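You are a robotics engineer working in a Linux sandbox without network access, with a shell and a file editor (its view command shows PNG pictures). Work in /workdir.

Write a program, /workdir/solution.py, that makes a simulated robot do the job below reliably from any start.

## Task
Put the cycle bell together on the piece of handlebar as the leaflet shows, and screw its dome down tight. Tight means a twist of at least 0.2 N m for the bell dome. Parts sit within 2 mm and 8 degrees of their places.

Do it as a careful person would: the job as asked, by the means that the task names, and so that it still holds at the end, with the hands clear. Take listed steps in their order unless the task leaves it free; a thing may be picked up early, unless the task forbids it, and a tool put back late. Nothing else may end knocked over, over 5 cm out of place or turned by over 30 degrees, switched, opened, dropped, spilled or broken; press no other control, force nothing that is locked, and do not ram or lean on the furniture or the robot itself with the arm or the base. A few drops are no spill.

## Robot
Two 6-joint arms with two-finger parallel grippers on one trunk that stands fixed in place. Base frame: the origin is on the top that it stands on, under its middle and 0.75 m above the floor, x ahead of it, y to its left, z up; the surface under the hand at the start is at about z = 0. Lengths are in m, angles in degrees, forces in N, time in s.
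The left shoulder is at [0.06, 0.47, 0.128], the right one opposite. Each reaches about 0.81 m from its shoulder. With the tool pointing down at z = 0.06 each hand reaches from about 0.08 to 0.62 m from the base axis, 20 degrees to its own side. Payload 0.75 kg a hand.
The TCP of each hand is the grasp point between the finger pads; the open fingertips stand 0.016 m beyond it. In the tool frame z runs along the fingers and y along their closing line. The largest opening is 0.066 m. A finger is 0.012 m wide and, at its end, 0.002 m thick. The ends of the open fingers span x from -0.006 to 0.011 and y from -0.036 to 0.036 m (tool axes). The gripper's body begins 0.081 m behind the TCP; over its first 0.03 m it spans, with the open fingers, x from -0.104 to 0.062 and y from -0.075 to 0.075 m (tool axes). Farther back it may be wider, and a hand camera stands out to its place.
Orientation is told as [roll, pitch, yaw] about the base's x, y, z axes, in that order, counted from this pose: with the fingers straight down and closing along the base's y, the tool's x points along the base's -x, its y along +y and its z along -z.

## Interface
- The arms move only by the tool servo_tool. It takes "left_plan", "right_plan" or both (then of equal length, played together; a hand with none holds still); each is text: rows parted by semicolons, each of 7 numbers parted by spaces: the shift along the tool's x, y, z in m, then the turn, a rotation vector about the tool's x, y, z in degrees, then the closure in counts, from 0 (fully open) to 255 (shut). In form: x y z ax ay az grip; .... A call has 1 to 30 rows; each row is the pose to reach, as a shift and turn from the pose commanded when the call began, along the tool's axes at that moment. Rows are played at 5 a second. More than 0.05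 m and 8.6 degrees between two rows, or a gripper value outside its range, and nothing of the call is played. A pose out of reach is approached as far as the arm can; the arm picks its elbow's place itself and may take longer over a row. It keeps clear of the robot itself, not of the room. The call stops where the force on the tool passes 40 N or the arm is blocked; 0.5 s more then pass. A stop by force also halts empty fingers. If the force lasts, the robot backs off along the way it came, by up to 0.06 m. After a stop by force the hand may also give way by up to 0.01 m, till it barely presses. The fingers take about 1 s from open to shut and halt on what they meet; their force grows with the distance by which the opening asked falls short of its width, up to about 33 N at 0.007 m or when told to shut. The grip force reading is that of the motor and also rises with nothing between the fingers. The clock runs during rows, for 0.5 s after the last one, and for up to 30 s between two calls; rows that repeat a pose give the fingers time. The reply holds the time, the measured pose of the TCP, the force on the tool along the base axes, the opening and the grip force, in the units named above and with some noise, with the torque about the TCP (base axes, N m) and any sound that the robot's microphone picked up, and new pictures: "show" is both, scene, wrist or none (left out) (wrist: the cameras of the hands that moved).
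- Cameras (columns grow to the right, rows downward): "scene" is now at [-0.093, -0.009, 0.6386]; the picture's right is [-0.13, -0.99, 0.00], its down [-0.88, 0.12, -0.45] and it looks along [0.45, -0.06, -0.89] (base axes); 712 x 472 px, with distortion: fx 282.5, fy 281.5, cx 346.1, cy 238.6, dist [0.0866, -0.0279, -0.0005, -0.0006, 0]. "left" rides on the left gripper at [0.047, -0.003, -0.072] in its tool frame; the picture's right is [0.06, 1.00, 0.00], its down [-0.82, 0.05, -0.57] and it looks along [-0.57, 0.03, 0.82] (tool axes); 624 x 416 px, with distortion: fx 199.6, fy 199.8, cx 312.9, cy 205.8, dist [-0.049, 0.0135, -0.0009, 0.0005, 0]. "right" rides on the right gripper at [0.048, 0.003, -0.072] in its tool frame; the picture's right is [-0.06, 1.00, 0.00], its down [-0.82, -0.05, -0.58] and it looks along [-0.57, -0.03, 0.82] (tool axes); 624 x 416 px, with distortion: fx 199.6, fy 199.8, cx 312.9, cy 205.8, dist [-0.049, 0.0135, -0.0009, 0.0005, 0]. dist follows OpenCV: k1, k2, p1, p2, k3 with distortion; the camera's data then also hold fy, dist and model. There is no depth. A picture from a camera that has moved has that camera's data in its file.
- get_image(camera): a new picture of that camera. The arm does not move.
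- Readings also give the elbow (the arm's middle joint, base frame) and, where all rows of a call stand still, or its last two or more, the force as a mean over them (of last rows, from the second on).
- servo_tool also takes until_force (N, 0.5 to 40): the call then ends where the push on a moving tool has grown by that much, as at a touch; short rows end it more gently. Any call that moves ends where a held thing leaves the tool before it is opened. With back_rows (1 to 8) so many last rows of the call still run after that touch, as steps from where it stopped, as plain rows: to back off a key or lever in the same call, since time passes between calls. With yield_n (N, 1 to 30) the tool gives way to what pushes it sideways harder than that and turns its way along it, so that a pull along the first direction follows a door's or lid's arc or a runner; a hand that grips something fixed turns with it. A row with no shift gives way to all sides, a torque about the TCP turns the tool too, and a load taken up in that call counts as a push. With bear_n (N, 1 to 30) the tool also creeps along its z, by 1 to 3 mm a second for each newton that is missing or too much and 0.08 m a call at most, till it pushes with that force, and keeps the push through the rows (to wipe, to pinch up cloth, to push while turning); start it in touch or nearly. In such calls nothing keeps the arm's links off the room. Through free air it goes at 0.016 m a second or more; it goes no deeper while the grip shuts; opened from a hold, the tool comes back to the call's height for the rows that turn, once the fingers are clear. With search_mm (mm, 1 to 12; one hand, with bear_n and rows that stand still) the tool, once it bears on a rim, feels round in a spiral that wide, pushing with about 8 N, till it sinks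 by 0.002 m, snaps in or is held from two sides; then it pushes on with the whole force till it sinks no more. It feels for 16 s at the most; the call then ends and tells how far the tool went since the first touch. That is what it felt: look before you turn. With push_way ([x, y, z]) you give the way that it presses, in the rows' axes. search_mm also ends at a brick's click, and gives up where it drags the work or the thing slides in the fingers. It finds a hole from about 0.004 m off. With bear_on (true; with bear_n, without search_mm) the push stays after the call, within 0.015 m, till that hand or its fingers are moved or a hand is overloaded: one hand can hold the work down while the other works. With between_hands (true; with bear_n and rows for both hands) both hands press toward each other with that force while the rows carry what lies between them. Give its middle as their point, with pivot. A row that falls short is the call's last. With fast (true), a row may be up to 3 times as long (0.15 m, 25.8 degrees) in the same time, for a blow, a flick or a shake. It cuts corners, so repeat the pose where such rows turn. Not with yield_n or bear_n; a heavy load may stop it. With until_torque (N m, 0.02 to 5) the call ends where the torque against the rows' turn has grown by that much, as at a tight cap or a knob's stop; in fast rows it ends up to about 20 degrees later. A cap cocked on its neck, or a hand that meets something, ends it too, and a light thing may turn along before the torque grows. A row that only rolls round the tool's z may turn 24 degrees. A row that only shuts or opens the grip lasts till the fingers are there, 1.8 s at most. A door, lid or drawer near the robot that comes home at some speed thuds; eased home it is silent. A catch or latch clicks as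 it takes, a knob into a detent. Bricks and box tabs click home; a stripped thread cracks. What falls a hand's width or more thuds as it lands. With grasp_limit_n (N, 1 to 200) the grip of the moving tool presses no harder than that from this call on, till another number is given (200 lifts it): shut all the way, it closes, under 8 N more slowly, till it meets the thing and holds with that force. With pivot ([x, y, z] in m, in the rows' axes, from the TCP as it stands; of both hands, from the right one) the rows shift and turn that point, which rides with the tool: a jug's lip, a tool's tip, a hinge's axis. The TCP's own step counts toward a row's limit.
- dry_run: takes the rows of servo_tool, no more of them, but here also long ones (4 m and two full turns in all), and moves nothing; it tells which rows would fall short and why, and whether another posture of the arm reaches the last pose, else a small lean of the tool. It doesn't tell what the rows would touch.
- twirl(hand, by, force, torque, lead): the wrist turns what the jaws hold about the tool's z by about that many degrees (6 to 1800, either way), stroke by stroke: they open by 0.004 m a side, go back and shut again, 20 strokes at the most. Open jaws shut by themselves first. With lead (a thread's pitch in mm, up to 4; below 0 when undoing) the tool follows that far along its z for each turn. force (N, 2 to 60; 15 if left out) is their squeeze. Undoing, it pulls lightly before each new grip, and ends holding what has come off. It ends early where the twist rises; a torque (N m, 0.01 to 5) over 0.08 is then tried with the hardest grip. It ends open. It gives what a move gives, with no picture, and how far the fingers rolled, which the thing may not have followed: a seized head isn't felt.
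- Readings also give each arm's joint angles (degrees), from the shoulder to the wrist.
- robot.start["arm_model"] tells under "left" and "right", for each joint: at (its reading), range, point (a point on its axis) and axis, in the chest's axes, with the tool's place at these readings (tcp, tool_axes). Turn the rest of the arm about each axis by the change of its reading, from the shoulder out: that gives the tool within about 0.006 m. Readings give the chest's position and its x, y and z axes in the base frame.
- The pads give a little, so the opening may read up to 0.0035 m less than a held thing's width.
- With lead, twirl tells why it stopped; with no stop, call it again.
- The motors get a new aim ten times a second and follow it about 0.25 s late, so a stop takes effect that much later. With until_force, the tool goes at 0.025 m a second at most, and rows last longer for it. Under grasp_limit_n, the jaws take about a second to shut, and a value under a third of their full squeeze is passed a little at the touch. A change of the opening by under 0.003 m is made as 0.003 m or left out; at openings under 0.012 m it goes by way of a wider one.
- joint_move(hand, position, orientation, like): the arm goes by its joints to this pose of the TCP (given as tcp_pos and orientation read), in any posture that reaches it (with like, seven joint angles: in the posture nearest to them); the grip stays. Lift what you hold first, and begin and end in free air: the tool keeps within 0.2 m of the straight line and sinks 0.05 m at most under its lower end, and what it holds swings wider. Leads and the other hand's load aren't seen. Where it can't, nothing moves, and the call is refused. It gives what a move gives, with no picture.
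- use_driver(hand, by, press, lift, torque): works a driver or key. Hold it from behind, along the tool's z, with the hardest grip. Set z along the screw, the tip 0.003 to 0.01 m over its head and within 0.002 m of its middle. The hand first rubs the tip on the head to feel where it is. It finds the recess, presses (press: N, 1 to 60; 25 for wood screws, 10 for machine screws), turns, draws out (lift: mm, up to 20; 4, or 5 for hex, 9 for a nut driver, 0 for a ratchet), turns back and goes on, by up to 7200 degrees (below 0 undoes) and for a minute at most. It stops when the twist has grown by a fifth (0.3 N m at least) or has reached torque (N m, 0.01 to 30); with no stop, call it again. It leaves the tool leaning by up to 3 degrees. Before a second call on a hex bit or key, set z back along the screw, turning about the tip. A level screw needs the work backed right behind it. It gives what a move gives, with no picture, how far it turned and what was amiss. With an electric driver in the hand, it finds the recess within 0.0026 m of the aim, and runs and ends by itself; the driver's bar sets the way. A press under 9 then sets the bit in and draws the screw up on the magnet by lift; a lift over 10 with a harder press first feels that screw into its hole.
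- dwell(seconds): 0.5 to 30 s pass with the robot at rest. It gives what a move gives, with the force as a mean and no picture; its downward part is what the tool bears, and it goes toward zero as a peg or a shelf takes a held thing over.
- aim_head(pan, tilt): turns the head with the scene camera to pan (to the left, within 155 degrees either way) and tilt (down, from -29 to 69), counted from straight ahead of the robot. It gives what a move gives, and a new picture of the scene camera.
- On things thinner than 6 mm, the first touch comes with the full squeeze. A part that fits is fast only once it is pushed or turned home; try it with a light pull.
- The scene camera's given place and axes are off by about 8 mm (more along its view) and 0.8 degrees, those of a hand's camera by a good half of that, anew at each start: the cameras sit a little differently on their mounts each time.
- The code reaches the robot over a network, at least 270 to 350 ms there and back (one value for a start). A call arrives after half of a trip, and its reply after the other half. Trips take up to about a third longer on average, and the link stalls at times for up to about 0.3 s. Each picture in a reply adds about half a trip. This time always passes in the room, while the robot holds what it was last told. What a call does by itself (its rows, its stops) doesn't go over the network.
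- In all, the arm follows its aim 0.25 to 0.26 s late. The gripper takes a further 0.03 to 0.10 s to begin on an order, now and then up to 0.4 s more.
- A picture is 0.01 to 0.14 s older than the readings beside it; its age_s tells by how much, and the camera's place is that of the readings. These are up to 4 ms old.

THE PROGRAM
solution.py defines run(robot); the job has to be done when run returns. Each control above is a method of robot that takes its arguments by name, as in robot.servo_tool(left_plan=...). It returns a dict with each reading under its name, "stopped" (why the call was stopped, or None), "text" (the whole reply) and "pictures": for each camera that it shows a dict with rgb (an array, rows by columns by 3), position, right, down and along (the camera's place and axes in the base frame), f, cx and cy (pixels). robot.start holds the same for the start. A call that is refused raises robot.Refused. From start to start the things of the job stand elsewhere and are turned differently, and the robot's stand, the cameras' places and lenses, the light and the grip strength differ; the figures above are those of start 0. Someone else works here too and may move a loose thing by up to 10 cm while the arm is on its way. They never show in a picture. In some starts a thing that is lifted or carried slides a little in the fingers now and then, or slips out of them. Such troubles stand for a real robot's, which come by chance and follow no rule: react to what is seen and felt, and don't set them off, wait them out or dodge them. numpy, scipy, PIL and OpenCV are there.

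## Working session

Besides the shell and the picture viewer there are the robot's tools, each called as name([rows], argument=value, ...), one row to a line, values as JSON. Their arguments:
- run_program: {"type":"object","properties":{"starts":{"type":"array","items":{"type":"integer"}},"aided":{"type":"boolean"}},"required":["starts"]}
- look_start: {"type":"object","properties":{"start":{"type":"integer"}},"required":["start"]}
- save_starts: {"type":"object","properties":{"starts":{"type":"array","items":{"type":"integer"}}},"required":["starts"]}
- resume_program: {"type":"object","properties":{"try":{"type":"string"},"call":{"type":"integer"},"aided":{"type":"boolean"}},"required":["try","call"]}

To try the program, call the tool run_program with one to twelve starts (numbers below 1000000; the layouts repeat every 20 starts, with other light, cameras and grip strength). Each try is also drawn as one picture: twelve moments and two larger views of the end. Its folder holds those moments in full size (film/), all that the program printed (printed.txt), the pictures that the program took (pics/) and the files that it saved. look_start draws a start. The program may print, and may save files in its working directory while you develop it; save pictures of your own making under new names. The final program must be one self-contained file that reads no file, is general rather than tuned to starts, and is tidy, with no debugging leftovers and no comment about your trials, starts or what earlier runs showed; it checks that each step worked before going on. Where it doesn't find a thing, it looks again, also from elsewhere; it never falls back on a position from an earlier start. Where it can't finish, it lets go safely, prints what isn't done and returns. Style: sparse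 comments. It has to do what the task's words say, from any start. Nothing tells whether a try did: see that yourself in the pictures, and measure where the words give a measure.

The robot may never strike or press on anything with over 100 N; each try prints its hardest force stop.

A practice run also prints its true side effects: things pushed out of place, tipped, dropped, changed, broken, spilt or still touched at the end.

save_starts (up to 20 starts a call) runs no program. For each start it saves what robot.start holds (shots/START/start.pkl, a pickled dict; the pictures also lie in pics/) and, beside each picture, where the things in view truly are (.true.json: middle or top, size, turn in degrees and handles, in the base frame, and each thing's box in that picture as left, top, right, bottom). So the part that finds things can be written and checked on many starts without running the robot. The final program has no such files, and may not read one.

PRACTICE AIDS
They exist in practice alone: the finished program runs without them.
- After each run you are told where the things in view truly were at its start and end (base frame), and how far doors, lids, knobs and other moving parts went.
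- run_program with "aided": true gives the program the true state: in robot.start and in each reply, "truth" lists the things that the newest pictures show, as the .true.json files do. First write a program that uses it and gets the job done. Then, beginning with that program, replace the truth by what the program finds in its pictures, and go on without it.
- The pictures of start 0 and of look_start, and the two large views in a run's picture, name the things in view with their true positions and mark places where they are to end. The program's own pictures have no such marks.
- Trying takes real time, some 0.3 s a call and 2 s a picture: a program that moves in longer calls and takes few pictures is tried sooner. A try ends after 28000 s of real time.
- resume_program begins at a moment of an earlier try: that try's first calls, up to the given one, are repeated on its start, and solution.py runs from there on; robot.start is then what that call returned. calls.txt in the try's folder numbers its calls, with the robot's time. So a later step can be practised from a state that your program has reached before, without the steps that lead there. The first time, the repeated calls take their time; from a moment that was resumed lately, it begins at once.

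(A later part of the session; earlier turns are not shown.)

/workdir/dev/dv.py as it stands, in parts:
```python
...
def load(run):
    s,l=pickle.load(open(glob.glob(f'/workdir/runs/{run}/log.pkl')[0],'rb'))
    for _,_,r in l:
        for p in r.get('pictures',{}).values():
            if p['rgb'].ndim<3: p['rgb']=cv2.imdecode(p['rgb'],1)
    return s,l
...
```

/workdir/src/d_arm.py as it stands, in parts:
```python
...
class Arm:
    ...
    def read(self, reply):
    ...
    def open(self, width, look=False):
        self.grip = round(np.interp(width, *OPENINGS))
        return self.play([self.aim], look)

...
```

```bash
cd /workdir && cut -c1-190 runs/018_start146/notes.txt | grep -v "sight\|held\|  at \|offset" | head -150
```

```text
[0] ===== find_stand
[3] ===== assemble thumb lever
[4]   sees thumb lever 0.49 [337.53 -81.32   0.  ] 83.52 0.00 moved inf
[4]   sees gear wheel 0.98 [134.92  77.8   -0.01] 0.19 0.00 moved inf
[4]   sees gear bridge 0.68 [ 338.63 -207.32   -0.  ] 104.62 0.00 moved inf
[4]   sees striker 0.45 [ 73.32 -55.15   0.  ] 96.42 0.00 moved inf
[4]   sees dome 0.64 [ 323.48 -296.81   -0.02] -0.34 0.00 moved inf
[4]   sees striker rest 0.79 [ 221.36 -275.11   -0.01] 87.40 0.00 moved inf
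[4]  plan right final 1.52 (0, 0, 7, 180, 8.7, 3, 0.0, False) lean 0 open 22.70 costs 0.30 0.22 [239.82 -67.84]
[9]   calib right [13.03  4.11  1.86  1.62 -0.01 -2.59] 0.72 365.38
[10]   calib right [ 0.09  0.51  0.19  0.2  -0.32 -0.17] 0.72 343.87
[12]   calib right [-0.5   0.05 -0.07  0.02  0.06  0.07] 0.78 322.66
[13]   calib right [-0.22  0.03  0.07 -0.01  0.25  0.12] 0.72 356.39
[16]   sees thumb lever 0.86 [353.27 -81.52  -0.01] 77.73 0.00 moved 3.03
[16]   sees gear bridge 0.76 [ 348.88 -209.96   -0.04] 102.58 0.01 moved 3.56
[16]   sees dome 0.43 [ 330.14 -323.2     0.01] -0.27 0.00 moved 27.00
[16]  plan right final 0.52 (0, 0, 7, 180, 8.7, 3, 0.0, False) lean 0 open 22.70 costs 0.31 0.21 [252.47 -67.23]
[18]   refit [-0.07  0.09 -0.68] -0.08 0.81 at [353.2  -81.43  -0.69]
[19]   refit [-0.04 -0.15 -0.29] 0.26 0.79 at [353.16 -81.58  -0.98]
[22]   width 7.50 32.00 miss [ 0.09 -0.16 -0.75]
[37]   RESULT thumb lever [-0.28  0.36  1.95] [ 0.6  -1.34  4.71] 0.71 172.25
[37]  STRAIGHTEN thumb lever 4.71 0.59 (Grip(x=-24.45, y=0, z=8, yaw=90, width=4.1, bite=3, cost=0.5, handle=True), 0)
[48]   RESULT thumb lever [ 0.12 -0.15  0.74] [ 0.9  -1.95 -4.61] 0.70 178.95
[48]  STRAIGHTEN thumb lever -4.61 0.59 (Grip(x=-24.45, y=0, z=8, yaw=90, width=4.1, bite=3, cost=0.5, handle=True), 0)
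[60]   RESULT thumb lever [-0.16  1.02  2.27] [-1.29 -1.76 -6.66] 0.62 183.14
[60]  STRAIGHTEN thumb lever -6.66 0.62 (Grip(x=-24.45, y=0, z=8, yaw=90, width=4.1, bite=3, cost=0.5, handle=True), 0)
[72]   RESULT thumb lever [0.16 0.12 1.  ] [ 0.61 -2.35 -4.46] 0.66 173.25
[72]  STRAIGHTEN thumb lever -4.46 0.59 (Grip(x=-24.45, y=0, z=8, yaw=90, width=4.1, bite=3, cost=0.5, handle=True), 0)
[84]   RESULT thumb lever [-0.18  0.09 -0.51] [ 0.1  -1.39 -5.87] 0.69 180.58
[84]  STRAIGHTEN thumb lever -5.87 0.60 (Grip(x=-24.45, y=0, z=8, yaw=90, width=4.1, bite=3, cost=0.5, handle=True), 0)
[96]   RESULT thumb lever [0.1  0.11 0.94] [ 0.26 -2.26 -5.34] 0.66 173.25
[96]  STRAIGHTEN thumb lever -5.34 0.60 (Grip(x=-24.45, y=0, z=8, yaw=90, width=4.1, bite=3, cost=0.5, handle=True), 0)
[105] TROUBLE the parts are not seen to sit straight
[107] ===== assemble thumb lever
[109]   RESULT thumb lever [0.13 0.18 0.96] [ 0.07 -2.54 -6.01] 0.65 171.25
[109]  STRAIGHTEN thumb lever -6.01 0.61 (Grip(x=-24.45, y=0, z=8, yaw=90, width=4.1, bite=3, cost=0.5, handle=True), 0)
[120]   RESULT thumb lever [ 0.14 -0.12  1.07] [ 0.65 -1.98 -6.05] 0.65 178.95
[120]  STRAIGHTEN thumb lever -6.05 0.61 (Grip(x=-24.45, y=0, z=8, yaw=90, width=4.1, bite=3, cost=0.5, handle=True), 0)
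[132]   RESULT thumb lever [-0.21  1.01  2.14] [-1.47 -2.07 -6.76] 0.68 183.14
[132]  STRAIGHTEN thumb lever -6.76 0.62 (Grip(x=-24.45, y=0, z=8, yaw=90, width=4.1, bite=3, cost=0.5, handle=True), 0)
[144]   RESULT thumb lever [0.07 0.17 0.91] [ 0.46 -2.35 -4.64] 0.64 173.25
[144]  STRAIGHTEN thumb lever -4.64 0.59 (Grip(x=-24.45, y=0, z=8, yaw=90, width=4.1, bite=3, cost=0.5, handle=True), 0)
[156]   RESULT thumb lever [0.23 0.08 0.5 ] [ -0.11  -1.5  -10.5 ] 0.67 181.57
[156]  STRAIGHTEN thumb lever -10.50 0.69 (Grip(x=-24.45, y=0, z=8, yaw=90, width=4.1, bite=3, cost=0.5, handle=True), 0)
[168]   RESULT thumb lever [0.17 0.11 0.66] [ 0.29 -2.07 -4.53] 0.65 173.25
[168]  STRAIGHTEN thumb lever -4.53 0.59 (Grip(x=-24.45, y=0, z=8, yaw=90, width=4.1, bite=3, cost=0.5, handle=True), 0)
[177] TROUBLE the parts are not seen to sit straight
[179] ===== assemble thumb lever
[181]   RESULT thumb lever [0.1  0.14 1.04] [ 0.66 -2.47 -5.87] 0.67 173.25
[181]  STRAIGHTEN thumb lever -5.87 0.60 (Grip(x=-24.45, y=0, z=8, yaw=90, width=4.1, bite=3, cost=0.5, handle=True), 0)
[192]   RESULT thumb lever [ 0.16 -0.1   0.8 ] [ 0.93 -1.73 -8.24] 0.66 178.95
[192]  STRAIGHTEN thumb lever -8.24 0.64 (Grip(x=-24.45, y=0, z=8, yaw=90, width=4.1, bite=3, cost=0.5, handle=True), 0)
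[204]   RESULT thumb lever [-0.18  0.97  2.47] [-1.6  -1.96 -7.18] 0.61 183.14
[204]  STRAIGHTEN thumb lever -7.18 0.62 (Grip(x=-24.45, y=0, z=8, yaw=90, width=4.1, bite=3, cost=0.5, handle=True), 0)
[216]   RESULT thumb lever [0.08 0.18 0.95] [ 0.67 -2.26 -4.36] 0.66 173.25
[216]  STRAIGHTEN thumb lever -4.36 0.59 (Grip(x=-24.45, y=0, z=8, yaw=90, width=4.1, bite=3, cost=0.5, handle=True), 0)
[228]   RESULT thumb lever [-0.29  0.1  -0.72] [ 0.3  -1.21 -4.76] 0.67 180.58
[228]  STRAIGHTEN thumb lever -4.76 0.59 (Grip(x=-24.45, y=0, z=8, yaw=90, width=4.1, bite=3, cost=0.5, handle=True), 0)
[240]   RESULT thumb lever [0.07 0.13 0.93] [ 0.43 -2.14 -6.29] 0.65 173.25
[240]  STRAIGHTEN thumb lever -6.29 0.61 (Grip(x=-24.45, y=0, z=8, yaw=90, width=4.1, bite=3, cost=0.5, handle=True), 0)
[249] TROUBLE the parts are not seen to sit straight
[251] ===== assemble thumb lever
[253]   RESULT thumb lever [-0.31  0.19  2.38] [ 0.28 -1.73 -4.92] 0.65 173.25
[253]  STRAIGHTEN thumb lever -4.92 0.59 (Grip(x=-24.45, y=0, z=8, yaw=90, width=4.1, bite=3, cost=0.5, handle=True), 0)
[264]   RESULT thumb lever [ 0.14 -0.17  0.7 ] [ 0.87 -2.   -2.94] 0.67 178.95
[264] ===== assemble gear wheel
[267]   sees gear wheel 0.98 [147.71  77.73  -0.01] 0.20 0.00 moved 0.07
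[267]   sees gear bridge 0.70 [ 351.42 -207.78   -0.  ] 103.82 0.00 moved 3.35
[267]   sees dome 0.69 [ 336.44 -296.87   -0.02] -0.58 0.00 moved 27.07
[267]  plan right final 0.60 (0, 0, 6.7, 0, 18, 3.7, 0, False) lean 0 open 32 costs 0.01 0.59 [270.94 -80.97]
[270]   sees gear wheel 0.76 [146.28  80.26  -0.07] 3.15 0.00 moved 2.91
[270]  plan right final 0.59 (0, 0, 6.7, 0, 18, 3.7, 0, False) lean 0 open 32 costs 0.01 0.59 [270.94 -80.97]
[272]   refit [-0.08  0.37 -0.88] 0.42 0.77 at [146.2   80.64  -0.95]
[273]   refit [-0.02 -0.1  -0.23] 0.28 0.75 at [146.18  80.54  -1.17]
[277]   width 16.30 32.10 miss [ 0.62 -0.08  1.1 ]
[292]   RESULT thumb lever [0.02 0.01 0.07] [ 0.13 -0.17 -3.86] 0.64 151.42
[292]   RESULT gear wheel [-0.36  0.06  0.03] [ 0.12 -0.48  0.19] 0.79 105.65
[292] ===== assemble gear bridge
[295]   sees gear bridge 0.70 [ 351.36 -207.65   -0.  ] 103.99 0.00 moved 0.14
[295]  plan right final 0.51 (0, 0, 3.15, 90, 31, 2.6, 0, False) lean 0 open 45 costs 0.30 0.21 [261.71 -74.1 ]
[298]   sees gear bridge 0.73 [ 354.12 -210.9    -0.03] 103.44 0.00 moved 4.26
[298]   sees dome 0.34 [ 330.66 -307.77   -0.01] -0.25 0.00 moved 12.30
[298]   sees striker rest 0.72 [ 222.02 -272.72   -0.06] 87.15 0.01 moved 12.38
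[298]  plan right final 0.51 (0, 0, 3.15, 90, 31, 2.6, 0, False) lean 0 open 45 costs 0.30 0.21 [261.71 -74.1 ]
[300]   refit [-0.4  -0.32 -0.85] -0.11 0.93 at [ 353.72 -211.21   -0.88]
[301]   refit [-0.16 -0.   -0.02] -0.27 0.85 at [ 353.56 -211.22   -0.89]
[304]   width 29.60 32.10 miss [ 0.13 -0.01 -0.52]
[316]   RESULT thumb lever [-0.08  0.04  0.02] [ 0.04 -0.04 -4.08] 0.66 90.43
[316]   RESULT gear bridge [-0.04 -0.04  2.78] [ 2.01 -0.23  1.51] 0.54 128.74
[318]   RESULT thumb lever [ 0.   -0.    0.01] [-0.01 -0.04 -3.35] 0.51 95.33
[318]   RESULT gear bridge [ 0.34 -0.09 -1.04] [ 0.59  0.01 -0.06] 0.59 101.87
[318] ===== assemble striker
[321]   sees striker 0.44 [ 86.05 -55.18   0.  ] 96.20 0.00 moved 0.08
[321]   sees dome 0.71 [ 336.91 -296.55   -0.02] -0.42 0.00 moved 12.84
[321]   sees striker rest 0.79 [ 234.39 -275.     -0.02] 91.95 0.00 moved 12.57
[321]  plan right final 0.79 (0, 0, 17.6, 90, 41, 4, 0.25, False) lean 0 open 55 costs 0.41 0.38 [271.54 -65.98]
[324]   sees striker 0.58 [ 83.68 -53.43  -0.06] 94.54 0.00 moved 2.95
[324]  plan right final 0.79 (0, 0, 17.6, 90, 41, 4, 0.25, False) lean 0 open 55 costs 0.41 0.38 [271.54 -65.98]
[326]   refit [ 0.07  0.01 -0.52] 0.17 0.57 at [ 83.75 -53.42  -0.57]
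[327]   refit [ 0.21 -0.23  0.01] -0.02 0.56 at [ 83.96 -53.65  -0.56]
[330]   width 40.10 32.10 miss [ 0.01 -0.01 -0.4 ]
[342]   RESULT thumb lever [-0.1   0.01  0.  ] [ 0.03 -0.04 -4.27] 0.68 90.43
[342]   RESULT striker [ 0.01 -0.   -1.19] [ 0.03 -0.04  0.09] 0.43 187.90
[342]  STRAIGHTEN thumb lever -4.27 0.81 (Grip(x=-24.45, y=0, z=8, yaw=0, width=16.2, bite=3, cost=0.5, handle=True), 0)
[353]   RESULT thumb lever [ 0.01 -0.07 -0.06] [-0.01 -0.04 -1.66] 0.48 94.33
[353]   RESULT striker [-0.32  0.03 -0.92] [-0.05 -0.2   0.02] 0.58 193.90
[353] ===== assemble dome
[356]   sees dome 0.63 [ 336.25 -296.8    -0.02] -0.43 0.00 moved 0.70
[356]  plan right final 0.01 (0, 0, 7.5, 0, 58.6, 3.5, 0, False) lean 0 open 65.60 costs 0.00 0.01 [271.54 -65.98]
[358]   sees dome 0.72 [ 341.06 -302.72   -0.16] -3.21 0.00 moved 7.63
[358]   sees striker rest 0.49 [ 228.32 -270.16   -0.01] 89.11 0.00 moved 7.74
[358]  plan right final 0.02 (0, 0, 7.5, 0, 58.6, 3.5, 0, False) lean 0 open 65.60 costs 0.01 0.01 [271.54 -65.98]
[360]   refit [ 0.22  0.16 -0.22] 0.22 0.69 at [ 341.28 -302.56   -0.38]
[361]   refit [ 0.2  -0.07  0.38] -0.28 0.73 at [ 341.48 -302.62    0.  ]
[364]   width 58.10 31.20 miss [-0.26 -0.01 -0.3 ]
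[375]   RESULT thumb lever [-0.04  0.1   0.04] [ 0.04 -0.04 -2.1 ] 0.66 61.56
[375]   RESULT dome [-0.8  -0.26  1.07] [ 0.05 -0.01 -0.55] 0.70 120.00
[375] ===== screw
[385]   stroke 299.88 58.50 18.30 tip [-0.55  0.58 59.31] 0.06
[398]   stroke 599.97 57.10 17.50 tip [-0.32  1.69 58.41] 0.06
[411]   stroke 899.85 57.80 18.70 tip [-0.27 -0.23 58.85] 0.05
[424] STOPPED stopped in row 4 (right hand): the torque grew by the amount asked; the commanded pose is now the measured one
[424]   stroke 1100.71 57.10 19.50 tip [-0.44  0.03 58.56] -0.36
[435]    tighten [ 0.   -0.04  0.18  0.33  0.39  0.4   0.37  0.35  0.38  0.41  0.55]
[438] ===== verify dome
[440]   RESULT thumb lever [-0.08  0.09  0.03] [ 0.05 -0.05 -2.27] 0.66 61.56
[440]   RESULT dome [-0.7  -0.05 -1.21] [ 0.07 -0.13  1.57] 0.76 120.00
[440] ===== retire
```

```bash
cd /workdir && cut -c1-190 runs/018_start149/notes.txt | head -190
```

```text
[0] ===== find_stand
[3] ===== assemble thumb lever
[4]   sees thumb lever 0.66 [441.35 130.46   0.  ] 134.92 0.00 moved inf
[4]   sees gear wheel 0.76 [458.76 -68.15  -0.01] -0.56 0.00 moved inf
[4]   sees gear bridge 0.83 [ 334.81 -164.57   -0.  ] 118.53 0.00 moved inf
[4]   sees striker 0.48 [271.81  13.49  -0.  ] 119.99 0.00 moved inf
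[4]   sees dome 0.57 [211.06 -76.93  -0.02] 1.02 0.00 moved inf
[4]   sees striker rest 0.94 [ 335.43 -230.85   -0.02] 90.02 0.01 moved inf
[4]  plan left final 3.61 (0, 0, 7, 340, 8.7, 3, 0.5, False) lean -12 open 22.70 costs 1.44 1.17 [352.16 -21.55]
[9]   calib left [ 1.01 10.16 -0.8   1.24  2.14 -0.87] 0.77 345.39
[10]   calib left [-0.43  0.13 -0.41 -0.12  0.24 -0.05] 0.79 320.79
[12]   calib left [-0.03 -0.24  0.25 -0.11 -0.02  0.03] 0.74 351.25
[13]   calib left [ 0.29 -0.05 -0.03  0.08 -0.05  0.05] 0.78 339.89
[13]   stand [378.19 -12.87] 0.03 offsets [ 0.    0.46 -0.5   1.32 -2.07 -0.35] base [-8.69  4.91]
[16]   sees thumb lever 0.58 [450.04 136.55   0.02] 133.34 0.00 moved 1.70
[16]  plan left final 2.47 (0, 0, 7, 340, 8.7, 3, 0.5, False) lean -12 open 22.70 costs 1.31 1.16 [359.19 -14.88]
[18]   refit [-0.07  0.46  0.26] 0.23 0.52 at [449.98 137.01   0.28]
[19]   refit [ 0.04 -0.05 -0.1 ] -0.05 0.48 at [450.01 136.97   0.17]
[20]   at [ 0.19 -0.38  0.14] [8.0, -7.3, -1.0]
[22]    held [ 0.01  0.23 -0.09 -0.3   0.54  0.75] 0.50 loose [ 0.01  0.18 -0.08 -0.41  0.6   0.9 ] 0.52
[22]   width 7.30 33.10 miss [-0.52  0.22  0.17]
[23]    held [-0.09  0.05  0.04  0.04 -0.06 -0.17] 0.51 loose [-0.11  0.02  0.22 -0.1  -0.54 -0.07] 0.53
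[25]    held [ 0.42 -0.34  0.95  0.22 -1.45  2.3 ] 0.70 loose [ 0.11 -0.32  1.59  0.36 -3.33  2.29] 0.73
[25]    sight [ 0.23  0.26 -0.24  0.02  0.   -0.05] 0.80 234.95
[25]   offset [-0.64  0.57 39.82] [ 0.35 -1.62 -2.56] over entry 22.82 [0.8, -2.0, -0.9]
[26]    held [ 0.4  -0.28  0.78  0.16 -1.67  2.32] 0.70 loose [ 0.14 -0.25  1.49  0.42 -2.99  2.27] 0.71
[26]    sight [ 0.27  0.19 -0.35  0.   -0.03 -0.02] 0.80 231.19
[26]   offset [ 0.86  0.04 30.79] [-0.66 -0.53 -0.03] over entry 13.79 [0.9, -1.3, 0.8]
[27]    held [ 0.44 -0.32  0.88  0.19 -1.48  2.26] 0.69 loose [ 0.21 -0.29  1.47  0.32 -3.73  2.23] 0.71
[27]    sight [ 0.23  0.24 -0.36  0.02  0.02  0.05] 0.78 234.47
[27]   offset [-0.53  0.66 21.12] [0.26 0.27 0.05] over entry 4.12 [-3.3, 7.4, -0.8]
[28]    held [ 0.42 -0.34  0.84  0.15 -1.55  2.29] 0.70 loose [ 0.18 -0.33  1.61  0.16 -3.71  2.32] 0.70
[28]    sight [ 0.13  0.42 -0.4   0.06  0.01  0.  ] 0.79 234.67
[28]   offset [ 0.72  0.16 20.64] [ 0.22 -0.22 -0.01] over entry 3.64 [4.4, -7.1, 0.1]
[29]    held [ 0.42 -0.33  0.86  0.18 -1.54  2.31] 0.67 loose [ 0.18 -0.3   1.52  0.21 -3.77  2.31] 0.69
[29]    sight [ 0.15  0.21 -0.36  0.04  0.02  0.04] 0.80 233.41
[29]   offset [-0.62 -0.41 20.27] [-0.    0.07 -0.02] over entry 3.27 [4.4, -8.0, 0.5]
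[30]    held [ 0.44 -0.33  0.92  0.18 -1.49  2.29] 0.72 loose [ 0.16 -0.32  1.62  0.13 -3.69  2.33] 0.72
[30]    sight [ 0.01  0.21 -0.35  0.    0.01  0.04] 0.79 233.60
[30]   offset [ 0.55  0.31 20.22] [-0.07  0.07  0.09] over entry 3.22 [2.3, -5.5, 0.1]
[31]    held [ 0.28 -0.3   0.7   0.16  1.49  2.54] 0.68 loose [ 0.17 -0.27  1.28  0.48  4.41  2.4 ] 0.72
[31]    sight [ 0.31  0.42 -0.16  0.04  0.01 -0.04] 0.80 230.33
[31]   offset [ 1.74 -0.05 18.28] [ 0.44  2.17 -0.3 ] over entry 1.28 [-2.3, 6.5, 6.2]
[31]   NOT IN
[32]    held [ 0.25 -0.26  0.64  0.26  1.4   2.46] 0.67 loose [ 0.18 -0.25  1.19  0.74  4.5   2.28] 0.74
[32]    sight [ 0.1   0.39 -0.21  0.02  0.04  0.04] 0.80 230.31
[32]   offset [ 0.38  0.68 18.54] [ 0.61  2.31 -0.37] over entry 1.54 [0.5, -0.3, -2.1]
[33]    held [ 0.25 -0.31  0.61  0.2   1.32  2.49] 0.63 loose [ 0.17 -0.31  1.21  0.56  3.63  2.41] 0.69
[33]    sight [ 0.05  0.3  -0.29  0.03  0.06 -0.  ] 0.78 233.54
[33]   offset [-0.49  0.07 17.79] [ 0.29 -0.07 -0.06] over entry 0.79 [4.2, -8.4, 0.0]
[34]    held [ 0.23 -0.27  0.56  0.21  1.23  2.45] 0.63 loose [ 0.17 -0.25  1.16  0.62  4.42  2.3 ] 0.72
[34]    sight [ 0.23  0.09 -0.2   0.02  0.07  0.04] 0.79 233.07
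[34]   offset [ 0.1   0.49 18.43] [ 0.11 -0.01 -0.  ] over entry 1.43 [2.9, -4.9, -1.1]
[35]    held [ 0.15 -0.22  0.56  0.08  1.06  2.9 ] 0.52 loose [ 0.32 -0.23  1.14  0.56  5.87  2.67] 0.72
[35]    SLID
[35]    sight [ 0.38  0.45 -0.12  0.07  0.02 -0.01] 0.80 229.03
[35]   offset [-0.41 -0.11 16.44] [ 0.81  4.24 -0.49] over entry -0.56 [-1.5, 3.5, 9.3]
[35]   NOT IN
[36]    held [-0.01 -0.02 -0.01  0.01  0.5   0.11] 0.72 loose [-0.03 -0.02 -0.04  0.09  1.33  0.07] 0.73
[36]    sight [-0.03  0.44 -0.19  0.07  0.07 -0.01] 0.79 229.23
[36]   offset [-0.7   1.6  18.35] [ 1.28  4.98 -0.55] over entry 1.35 [1.1, -1.2, -1.9]
[37]    held [-0.04 -0.01 -0.1  -0.01  0.23  0.02] 0.68 loose [-0.07 -0.   -0.13  0.07  1.4  -0.03] 0.68
[37]    sight [ 0.18  0.2  -0.26  0.06  0.08  0.03] 0.79 232.18
[37]   offset [-0.98  0.5  19.02] [-0.2  -0.22 -0.04] over entry 2.02 [4.4, -7.4, 0.4]
[38]    held [-0.04 -0.01 -0.08  0.01  0.28  0.04] 0.66 loose [-0.05 -0.   -0.16  0.14  1.32 -0.03] 0.66
[38]    sight [ 0.29  0.26 -0.01  0.07  0.07  0.07] 0.75 233.48
[38]   offset [-1.93  1.44 19.28] [ 0.18  0.14 -0.1 ] over entry 2.28 [-3.6, 6.7, -1.3]
[39]    held [-0.07 -0.   -0.09 -0.03  0.2   0.02] 0.63 loose [-0.05 -0.02 -0.15 -0.13 -0.24  0.08] 0.63
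[39]    sight [ 0.18  0.23 -0.24  0.15  0.09  0.04] 0.77 232.95
[39]   offset [ 0.42 -0.1  19.72] [ 0.13  0.02 -0.04] over entry 2.72 [-2.1, 4.1, 0.0]
[40]    held [-0.45  0.01 -0.41 -0.17  0.77  1.  ] 0.39 loose [-0.12  0.02 -0.61  0.26  7.6   0.49] 0.64
[40]    SLID
[40]    sight [ 0.22  0.54 -0.1   0.09  0.11  0.08] 0.77 230.04
[40]   offset [-0.44 -0.01 16.56] [ 1.77  6.63 -0.5 ] over entry -0.44 [-1.6, -1.0, 11.8]
[40]   NOT IN
[41]    held [ 0.04 -0.01  0.09  0.17  1.11 -0.21] 0.70 loose [ 0.08 -0.    0.07  0.37  1.53 -0.31] 0.71
[41]    sight [-0.05  0.45 -0.29  0.12  0.11  0.04] 0.78 228.11
[41]   offset [-2.02  1.27 17.8 ] [ 2.01  8.12 -0.19] over entry 0.80 [0.1, -0.2, -2.7]
[42]    held [-0.06 -0.    0.12  0.16  1.02 -0.19] 0.59 loose [-0.02  0.    0.16  0.32  1.5  -0.26] 0.60
[42]    sight [-0.07  0.58 -0.33  0.17  0.06  0.11] 0.76 240.33
[42]   offset [ 1.04 -0.36 20.19] [-0.2   0.22 -0.18] over entry 3.19 [3.2, -7.3, -1.5]
[43]    held [-0.06  0.01  0.11  0.12  0.59 -0.23] 0.56 loose [-0.05  0.01  0.2   0.28  1.43 -0.29] 0.62
[43]    sight [ 0.11  0.6  -0.14  0.16  0.11  0.11] 0.76 238.44
[43]   offset [-0.38 -0.42 20.22] [-0.05 -0.72 -0.07] over entry 3.22 [3.8, -7.4, -0.9]
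[44]    held [-0.03  0.01  0.05  0.11  0.77 -0.26] 0.59 loose [-0.01  0.02  0.08  0.24  1.35 -0.31] 0.61
[44]    sight [ 0.14  0.47 -0.04  0.16  0.05  0.06] 0.77 241.49
[44]   offset [ 1.35  0.24 21.17] [-0.26 -0.12 -0.04] over entry 4.17 [-1.8, 4.6, -0.8]
[45]    held [-0.01  0.03  0.13  0.11  0.96 -0.26] 0.60 loose [ 0.    0.03  0.14  0.25  1.42 -0.32] 0.62
[45]    sight [ 0.02  0.6  -0.13  0.2   0.09  0.11] 0.76 239.02
[45]   offset [-0.6   0.69 20.81] [0.04 0.15 0.34] over entry 3.81 [-1.4, 4.3, 0.2]
[46]    held [-0.02  0.07  0.07  0.11  0.92 -0.45] 0.63 loose [ 0.    0.06  0.12  0.23  1.47 -0.47] 0.64
[46]    sight [0.04 0.47 0.08 0.18 0.1  0.08] 0.76 235.82
[46]   offset [-1.29  1.28 17.03] [0.01 0.23 0.22] over entry 0.03 [-0.1, -0.1, 1.4]
[47]    held [-0.05 -0.02 -0.03  0.11  0.6  -0.24] 0.57 loose [ 0.02 -0.03 -0.04  0.28  1.37 -0.32] 0.63
[47]    sight [0.24 0.57 0.07 0.17 0.06 0.11] 0.76 239.44
[47]   offset [-0.34  1.47 18.08] [ 0.38 -0.48 -0.18] over entry 1.08 [-2.2, 5.8, -0.3]
[48]    held [-0.07 -0.    0.15  0.16  0.56 -0.33] 0.60 loose [-0.07 -0.    0.25  0.43  1.39 -0.43] 0.63
[48]    sight [ 0.07  0.67 -0.26  0.19  0.11  0.07] 0.77 238.36
[48]   offset [ 0.3  -1.4  19.72] [ 0.04 -0.08 -0.13] over entry 2.72 [-3.2, 6.9, -1.2]
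[49]    held [-0.05  0.01  0.11  0.09  0.77 -0.31] 0.61 loose [-0.04  0.    0.18  0.22  1.43 -0.36] 0.62
[49]    sight [ 0.02  0.35 -0.24  0.13  0.08  0.04] 0.76 238.52
[49]   offset [ 0.71 -0.75 19.61] [0.07 0.28 0.13] over entry 2.61 [3.3, -7.0, -1.2]
[51]    held [-0.43 -0.01 -0.18 -0.05  1.32 -0.29] 0.35 loose [-0.28  0.01 -0.07  0.09  6.25 -0.49] 0.54
[51]    SLID
[51]    sight [0.27 0.68 0.16 0.2  0.11 0.07] 0.76 234.90
[51]   offset [ 2.29 -1.31 17.57] [ 0.82  4.4  -0.08] over entry 0.57 [1.0, -2.4, 11.6]
[51]   NOT IN
[52] TROUBLE the thumb lever does not go onto its pin
[57]   down 0.52 0.52 0.13 [-0.3, -0.8, 7.1]
[60] ===== assemble thumb lever
[62]   sees thumb lever 0.77 [305.53 105.98  -0.  ] 0.34 0.00 moved 1.72
[64]   sees thumb lever 0.82 [306.2  106.07  -0.  ] 0.44 0.00 moved 0.68
[64]   sees striker rest 0.60 [ 340.56 -240.92   -0.01] 90.18 0.01 moved 16.70
[66]   examined 2 0.00 [295.17 100.35  10.9 ] 1.08 90.00 -0.00
[66] TROUBLE the thumb lever is not where it was seen
[68] ===== assemble thumb lever
[70]   sees thumb lever 0.83 [250.66 172.88   0.  ] -21.73 0.00 moved inf
[70]   sees striker rest 0.94 [ 342.46 -224.29   -0.02] 90.15 0.01 moved 16.73
[72]   sees thumb lever 0.75 [251.23 172.73  -0.  ] -22.44 0.00 moved 0.59
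[72]   sees striker rest 0.80 [ 342.34 -244.69   -0.05] 90.05 0.01 moved 20.39
[74]   examined 2 0.75 [251.73 173.07   0.11] -22.43 0.31 0.09
[74]  plan left final 1.22 (0, 0, 7, 0, 8.7, 3, 0.0, False) lean -12 open 22.70 costs 0.61 0.61 [359.19 -14.88]
[76]   refit [-0.89  0.32  0.85] 0.16 0.80 at [250.84 173.39   0.96]
[77]   refit [0.06 0.17 0.26] 0.02 0.76 at [250.89 173.56   1.22]
[78]   at [ 0.33  1.18 -0.46] [-0.2, 0.7, 1.1]
[79]   at [-1.09  0.07 -0.66] [0.8, -1.8, -2.9]
[81]    held [ 0.23  0.04 -0.77 -0.21  0.17  0.17] 0.71 loose [ 0.34  0.01 -0.96 -0.21  0.31  0.21] 0.71
[81]   width 7.60 32.50 miss [-0.23  0.03 -0.9 ]
[82]    held [ 0.06 -0.01 -0.07 -0.12  0.12  0.06] 0.72 loose [ 0.08 -0.01 -0.11 -0.29  0.2   0.09] 0.71
[84]    held [ 0.07 -0.04  0.04 -0.15  0.44  0.15] 0.74 loose [ 0.05  0.02  0.16 -0.03  0.75 -0.08] 0.77
[84]    sight [ 0.04  0.42 -0.43  0.03 -0.01 -0.01] 0.79 255.08
[84]   offset [ 1.4  -0.87 45.93] [-0.05  0.03 -0.02] over entry 28.93 [2.9, -6.1, 1.4]
[85]    held [ 0.11 -0.09 -0.05 -0.04  0.37  0.21] 0.74 loose [ 0.21 -0.12 -0.18 -0.37  0.69  0.3 ] 0.73
[85]    sight [ 0.08  0.41 -0.67  0.06  0.07 -0.01] 0.75 231.72
[85]   offset [-0.17  1.28 19.93] [ 0.21  0.2  -0.04] over entry 2.93 [4.5, -6.5, 1.2]
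[86]    held [ 0.14 -0.07 -0.06 -0.19  0.37  0.22] 0.74 loose [ 0.23 -0.12 -0.2  -0.49  0.8   0.34] 0.76
[86]    sight [ 0.19  0.49 -0.47  0.04  0.04 -0.01] 0.77 233.40
[86]   offset [ 0.51  0.97 20.2 ] [ 0.28 -0.06 -0.03] over entry 3.20 [-1.0, 3.2, -0.1]
[87]    held [ 0.14 -0.09 -0.05 -0.16  0.39  0.26] 0.73 loose [ 0.23 -0.13 -0.18 -0.4   0.77  0.37] 0.74
[87]    sight [-0.07  0.5  -0.38  0.05  0.08  0.01] 0.77 233.67
[87]   offset [-0.35  0.01 19.88] [ 0.06  0.12 -0.14] over entry 2.88 [-0.1, 1.2, -0.7]
[88]    held [ 0.16 -0.08 -0.12 -0.19  0.34  0.25] 0.66 loose [ 0.27 -0.12 -0.29 -0.47  0.61  0.38] 0.65
[88]    sight [ 0.19  0.58 -0.31  0.06  0.15 -0.02] 0.78 221.72
[88]   offset [-1.47 -0.26  9.89] [0.25 0.11 0.11] over entry -7.11 [-1.4, 1.8, 2.7]
[89]    held [ 0.11  0.02 -0.14 -0.18  0.31 -0.02] 0.56 loose [ 0.15  0.02 -0.43 -0.34  0.71 -0.04] 0.58
[89]    sight [ 0.3   0.41 -0.55  0.03  0.17 -0.07] 0.75 204.08
[89]   offset [-1.33 -0.16  2.47] [ 0.03 -0.03  0.05] over entry -14.53 [-4.4, 3.8, 16.5]
[94]    sight [ 0.09  0.06 -0.07 -0.06 -0.03 -0.01] 0.79 291.80
[94]   RESULT thumb lever [-0.03  0.2   1.09] [ 0.71 -2.71  0.35] 0.70 170.27
[94] ===== assemble gear wheel
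[97]   sees gear wheel 0.76 [465.8  -61.65  -0.  ] -0.57 0.00 moved 2.73
[97]   sees striker rest 0.94 [ 342.48 -224.37   -0.02] 90.43 0.01 moved 20.31
[97]  plan right final 1.67 (0, 0, 6.7, 0, 18, 3.7, 0, False) lean 0 open 32 costs 0.06 0.61 [378.32 -27.87]
[102]   calib right [ -3.62 -12.34   0.27  -0.96   0.54  -1.52] 0.75 343.27
[103]   calib right [ 0.39 -0.14 -0.22 -0.03 -0.5  -0.23] 0.71 352.55
[105]   calib right [-0.67 -0.12 -0.37  0.13  0.34  0.13] 0.78 312.30
[106]   calib right [ 0.11 -0.21  0.04 -0.1   0.12  0.03] 0.78 333.12
[106]   stand [378.19 -12.87] -0.69 offsets [-0.    0.14 -0.03  0.26 -1.13 -0.36] base [0.73 5.63]
[108]   sees gear wheel 0.83 [467.44 -63.01  -0.06] 1.37 0.00 moved 2.14
[108]   sees striker 0.45 [282.21  22.66  -0.04] 118.87 0.01 moved 4.32
[108]  plan right final 0.67 (0, 0, 6.7, 0, 18, 3.7, 0, False) lean 0 open 32 costs 0.06 0.61 [378.01 -27.87]
[110]   refit [-0.16  0.2  -0.43] -0.47 0.88 at [467.29 -62.81  -0.48]
[111]   refit [ 0.06  0.46 -0.64] 0.10 0.69 at [467.35 -62.35  -1.13]
[112]   at [1.65 0.5  3.74] [-6.8, -6.6, -0.1]
[113]   at [-0.06  0.8   1.82] [-1.1, 0.1, 1.3]
[114]   at [-0.67 -0.5  -2.23] [-5.5, -5.1, 0.8]
[116]    held [-0.66 -0.06 -0.54 -0.09  0.74  0.09] 0.76 loose [-0.72 -0.07 -0.31 -0.07  1.96  0.81] 0.81
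[116]   width 16.20 32.90 miss [-1.68 -0.07 -2.25]
[117]    held [-0.05 -0.    0.06 -0.    0.22 -0.03] 0.73 loose [-0.23 -0.02  0.44 -0.05  1.11  0.07] 0.79
[118]    held [-0.03  0.01  0.02 -0.02  0.12  0.01] 0.66 loose [ 0.02  0.03  0.13 -0.19  1.51  0.19] 0.68
[118]    sight [ 0.54  0.37  0.24  0.03 -0.07 -0.05] 0.76 239.26
[118]   offset [-2.89  0.67 42.55] [ 0.17 -0.05  0.26] over entry 25.55 [0.8, 1.5, 1.2]
[119]    held [-0.02  0.    0.04 -0.01  0.18  0.02] 0.56 loose [ 0.08 -0.    0.29 -0.05  3.36  0.55] 0.58
[119]    sight [ 0.53  0.42  0.01 -0.01 -0.14 -0.04] 0.71 265.86
[119]   offset [-0.14 -1.14 26.47] [-0.29  0.16  0.13] over entry 9.47 [0.5, 1.6, 2.4]
[120]    held [-0.06 -0.    0.12 -0.01  0.27 -0.02] 0.56 loose [-0.93 -0.03  0.94  0.01 -3.09  0.97] 0.58
[120]    sight [ 0.48  0.16  0.11  0.01 -0.06 -0.02] 0.69 264.83
[120]   offset [ 1.4  -0.45 24.01] [-0.46  0.1  -0.05] over entry 7.01 [-0.6, -1.1, -0.1]
[121]    held [-0.04 -0.02  0.08 -0.01  0.2   0.06] 0.56 loose [-0.1  -0.04  0.53 -0.03  2.9   0.57] 0.57
[121]    sight [ 0.32  0.24 -0.32  0.02 -0.06 -0.05] 0.68 260.05
[121]   offset [-0.75 -0.34 20.34] [ 0.44  0.03 -0.01] over entry 3.34 [-4.6, -5.6, -0.9]
[122]    held [-0.04 -0.01  0.06 -0.01  0.13 -0.  ] 0.55 loose [-0.07 -0.02  0.41 -0.05  2.39  0.09] 0.55
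[122]    sight [ 0.62  0.08  0.07  0.02 -0.13 -0.1 ] 0.67 249.44
[122]   offset [-1.84 -2.1  15.69] [ 0.41 -0.07 -0.2 ] over entry -1.31 [5.6, 7.4, 0.0]
[123]    held [-0.05 -0.01  0.11 -0.01  0.31  0.01] 0.56 loose [-0.01 -0.01  0.58 -0.06  4.44  0.5 ] 0.59
[123]    sight [ 0.74  0.42  0.02  0.05 -0.14 -0.05] 0.68 260.61
[123]   offset [ 0.17 -1.1  20.61] [-0.07  0.05  0.14] over entry 3.61 [-3.9, -5.9, -1.7]
[124]    held [-0.04 -0.01  0.04 -0.01  0.12 -0.  ] 0.58 loose [-0.08 -0.02  0.23 -0.03  0.99  0.1 ] 0.58
[124]    sight [ 0.42  0.04  0.08  0.05 -0.08 -0.03] 0.69 261.98
[124]   offset [ 1.32  0.72 20.71] [-0.24 -0.23  0.14] over entry 3.71 [-5.7, -7.0, -1.3]
```

```bash
cd /workdir && cat > /tmp/g.py <<'E'
exec(open('/workdir/dev/dv.py').read())
s,l=load('018_start149')
for i in list(range(21,52))+list(range(83,90)):
    r=l[i][2]
    t=[t for t in (r.get('truth') or []) if 'lever' in str(t.get('name'))] if isinstance(r.get('truth'),list) else r.get('truth')
    if t: print(i+1,{k:v for k,v in t[0].items() if k in('centre','yaw','size','tilt')}) if isinstance(t,list) else print(i,str(t)[:600])
E
OMP_NUM_THREADS=1 python3 /tmp/g.py | head -50 | cut -c1-700; grep -n "tighten\|stroke" runs/018_*/notes.txt | cut -c1-200
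```

```text
22 {'centre': [0.452, 0.127, 0.008], 'size': [0.024, 0.044, 0.015], 'yaw': 48.0, 'tilt': 0}
23 {'centre': [0.454, 0.124, 0.025], 'size': [0.024, 0.044, 0.015], 'yaw': 48.0, 'tilt': 0}
24 {'centre': [0.391, 0.02, 0.103], 'size': [0.024, 0.044, 0.015], 'yaw': -46.0, 'tilt': 1}
25 {'centre': [0.351, -0.023, 0.092], 'size': [0.024, 0.044, 0.015], 'yaw': -92.0, 'tilt': 4}
26 {'centre': [0.353, -0.023, 0.083], 'size': [0.024, 0.044, 0.015], 'yaw': -90.0, 'tilt': 4}
27 {'centre': [0.351, -0.023, 0.073], 'size': [0.024, 0.044, 0.015], 'yaw': -90.0, 'tilt': 3}
28 {'centre': [0.353, -0.023, 0.073], 'size': [0.024, 0.044, 0.015], 'yaw': -90.0, 'tilt': 3}
29 {'centre': [0.351, -0.024, 0.073], 'size': [0.024, 0.044, 0.015], 'yaw': -90.0, 'tilt': 3}
30 {'centre': [0.352, -0.023, 0.073], 'size': [0.024, 0.044, 0.015], 'yaw': -90.0, 'tilt': 3}
31 {'centre': [0.354, -0.023, 0.071], 'size': [0.024, 0.044, 0.015], 'yaw': -90.0, 'tilt': 4}
32 {'centre': [0.352, -0.023, 0.071], 'size': [0.024, 0.044, 0.015], 'yaw': -90.0, 'tilt': 4}
33 {'centre': [0.351, -0.023, 0.071], 'size': [0.024, 0.044, 0.015], 'yaw': -90.0, 'tilt': 2}
34 {'centre': [0.352, -0.023, 0.071], 'size': [0.024, 0.044, 0.015], 'yaw': -90.0, 'tilt': 2}
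35 {'centre': [0.352, -0.024, 0.07], 'size': [0.024, 0.044, 0.015], 'yaw': -90.0, 'tilt': 5}
36 {'centre': [0.351, -0.021, 0.072], 'size': [0.024, 0.044, 0.015], 'yaw': -90.0, 'tilt': 5}
37 {'centre': [0.35, -0.022, 0.072], 'size': [0.024, 0.044, 0.015], 'yaw': -90.0, 'tilt': 1}
38 {'centre': [0.349, -0.021, 0.072], 'size': [0.024, 0.044, 0.015], 'yaw': -90.0, 'tilt': 1}
39 {'centre': [0.351, -0.023, 0.073], 'size': [0.024, 0.044, 0.015], 'yaw': -90.0, 'tilt': 1}
40 {'centre': [0.352, -0.024, 0.07], 'size': [0.024, 0.044, 0.015], 'yaw': -90.0, 'tilt': 7}
41 {'centre': [0.352, -0.023, 0.071], 'size': [0.024, 0.044, 0.015], 'yaw': -90.0, 'tilt': 8}
42 {'centre': [0.354, -0.024, 0.073], 'size': [0.024, 0.044, 0.015], 'yaw': -90.0, 'tilt': 0}
43 {'centre': [0.352, -0.024, 0.073], 'size': [0.024, 0.044, 0.015], 'yaw': -90.0, 'tilt': 1}
44 {'centre': [0.354, -0.024, 0.074], 'size': [0.024, 0.044, 0.015], 'yaw': -90.0, 'tilt': 0}
45 {'centre': [0.352, -0.023, 0.074], 'size': [0.024, 0.044, 0.015], 'yaw': -89.0, 'tilt': 0}
46 {'centre': [0.351, -0.023, 0.07], 'size': [0.024, 0.044, 0.015], 'yaw': -90.0, 'tilt': 0}
47 {'centre': [0.353, -0.022, 0.071], 'size': [0.024, 0.044, 0.015], 'yaw': -90.0, 'tilt': 0}
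48 {'centre': [0.353, -0.025, 0.073], 'size': [0.024, 0.044, 0.015], 'yaw': -90.0, 'tilt': 0}
49 {'centre': [0.353, -0.025, 0.073], 'size': [0.024, 0.044, 0.015], 'yaw': -90.0, 'tilt': 0}
50 {'centre': [0.353, -0.023, 0.072], 'size': [0.024, 0.044, 0.015], 'yaw': -90.0, 'tilt': 0}
51 {'centre': [0.355, -0.025, 0.071], 'size': [0.024, 0.044, 0.015], 'yaw': -90.0, 'tilt': 4}
52 {'centre': [0.354, -0.025, 0.075], 'size': [0.024, 0.044, 0.015], 'yaw': -90.0, 'tilt': 4}
84 {'centre': [0.354, -0.024, 0.098], 'size': [0.024, 0.044, 0.015], 'yaw': -90.0, 'tilt': 1}
85 {'centre': [0.352, -0.022, 0.072], 'size': [0.024, 0.044, 0.015], 'yaw': -90.0, 'tilt': 0}
86 {'centre': [0.353, -0.022, 0.072], 'size': [0.024, 0.044, 0.015], 'yaw': -90.0, 'tilt': 1}
87 {'centre': [0.352, -0.023, 0.072], 'size': [0.024, 0.044, 0.015], 'yaw': -90.0, 'tilt': 0}
88 {'centre': [0.351, -0.023, 0.062], 'size': [0.024, 0.044, 0.015], 'yaw': -90.0, 'tilt': 0}
89 {'centre': [0.351, -0.023, 0.055], 'size': [0.024, 0.044, 0.015], 'yaw': -90.0, 'tilt': 0}
90 {'centre': [0.351, -0.023, 0.055], 'size': [0.024, 0.044, 0.015], 'yaw': -90.0, 'tilt': 0}
runs/018_start143/notes.txt:192:[159]   stroke 299.54 57.30 16.00 tip [-0.57  0.66 61.19] 0.05
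runs/018_start143/notes.txt:196:[172]   stroke 598.88 58.50 15.10 tip [-0.19  0.21 57.98] 0.05
runs/018_start143/notes.txt:200:[185]   stroke 898.36 57.30 15.40 tip [-0.4   0.27 58.67] 0.06
runs/018_start143/notes.txt:205:[197]   stroke 1066.65 57.50 15.80 tip [-0.04  0.06 59.52] -0.08
runs/018_start143/notes.txt:206:[212]    tighten [0.   0.1  0.3  0.34 0.33 0.34 0.37 0.34 0.37 0.39 0.37 0.4  0.4  0.48 0.71]
runs/018_start146/notes.txt:289:[385]   stroke 299.88 58.50 18.30 tip [-0.55  0.58 59.31] 0.06
runs/018_start146/notes.txt:293:[398]   stroke 599.97 57.10 17.50 tip [-0.32  1.69 58.41] 0.06
runs/018_start146/notes.txt:297:[411]   stroke 899.85 57.80 18.70 tip [-0.27 -0.23 58.85] 0.05
runs/018_start146/notes.txt:302:[424]   stroke 1100.71 57.10 19.50 tip [-0.44  0.03 58.56] -0.36
runs/018_start146/notes.txt:303:[435]    tighten [ 0.   -0.04  0.18  0.33  0.39  0.4   0.37  0.35  0.38  0.41  0.55]
runs/018_start147/notes.txt:217:[182]   stroke 299.43 58.30 16.40 tip [-1.47  0.46 62.64] 0.03
runs/018_start147/notes.txt:221:[195]   stroke 598.96 57.20 15.90 tip [-0.14 -0.25 59.58] 0.07
runs/018_start147/notes.txt:227:[210]   stroke 898.30 58.00 15.80 tip [-0.64  0.16 59.83] 0.03
runs/018_start147/notes.txt:233:[224]   stroke 1143.77 57.40 15.50 tip [ 1.26  0.38 60.1 ] -0.29
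runs/018_start147/notes.txt:234:[236]    tighten [ 0.   -0.03  0.23  0.33  0.33  0.37  0.41  0.37  0.36  0.4   0.39  0.52]
runs/018_start149/notes.txt:369:[239]   stroke 299.81 57.70 15.30 tip [-0.28  0.48 60.06] 0.03
runs/018_start149/notes.txt:373:[252]   stroke 599.09 58.50 16.10 tip [-0.15  0.82 59.06] 0.03
runs/018_start149/notes.txt:378:[266]   stroke 898.44 57.10 16.90 tip [-0.01  1.15 60.42] 0.07
runs/018_start149/notes.txt:385:[281]   stroke 1090.11 58.50 16.30 tip [ 0.23  0.23 58.33] -0.28
runs/018_start149/notes.txt:386:[297]    tighten [ 0.   -0.04  0.25  0.27  0.34  0.33  0.35  0.36  0.41  0.16  0.21  0.25  0.22  0.22  0.34  0.35]
```

```bash
cd /workdir && grep -l "search_mm" dev/*.py runs/*/solution.py /tmp/src_v1/* 2>/dev/null; for r in 014 015 017 018; do for d in runs/${r}_*; do echo -n "$d: "; grep -c "NOT IN" $d/notes.txt; done; done | tr '\n' ' '; for d in runs/018_*; do grep -B1 "NOT IN" $d/notes.txt | grep offset | cut -c1-120; done
```

```text
runs/014_start100: 1 runs/014_start101: 0 runs/014_start105: 0 runs/014_start114: 0 runs/015_start105: 0 runs/017_start122: 0 runs/017_start123: 1 runs/017_start124: 0 runs/017_start126: 0 runs/017_start127: 0 runs/017_start128: 0 runs/017_start129: 0 runs/017_start130: 0 runs/017_start131: 0 runs/017_start132: 0 runs/017_start133: 0 runs/017_start136: 12 runs/018_start143: 0 runs/018_start146: 0 runs/018_start147: 0 runs/018_start149: 5 [31]   offset [ 1.74 -0.05 18.28] [ 0.44  2.17 -0.3 ] over entry 1.28 [-2.3, 6.5, 6.2]
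[35]   offset [-0.41 -0.11 16.44] [ 0.81  4.24 -0.49] over entry -0.56 [-1.5, 3.5, 9.3]
[40]   offset [-0.44 -0.01 16.56] [ 1.77  6.63 -0.5 ] over entry -0.44 [-1.6, -1.0, 11.8]
[51]   offset [ 2.29 -1.31 17.57] [ 0.82  4.4  -0.08] over entry 0.57 [1.0, -2.4, 11.6]
[154]   offset [-0.16  0.65  6.39] [-0.05 -0.05  0.3 ] over entry -0.41 [0.3, -0.2, 12.4]
```

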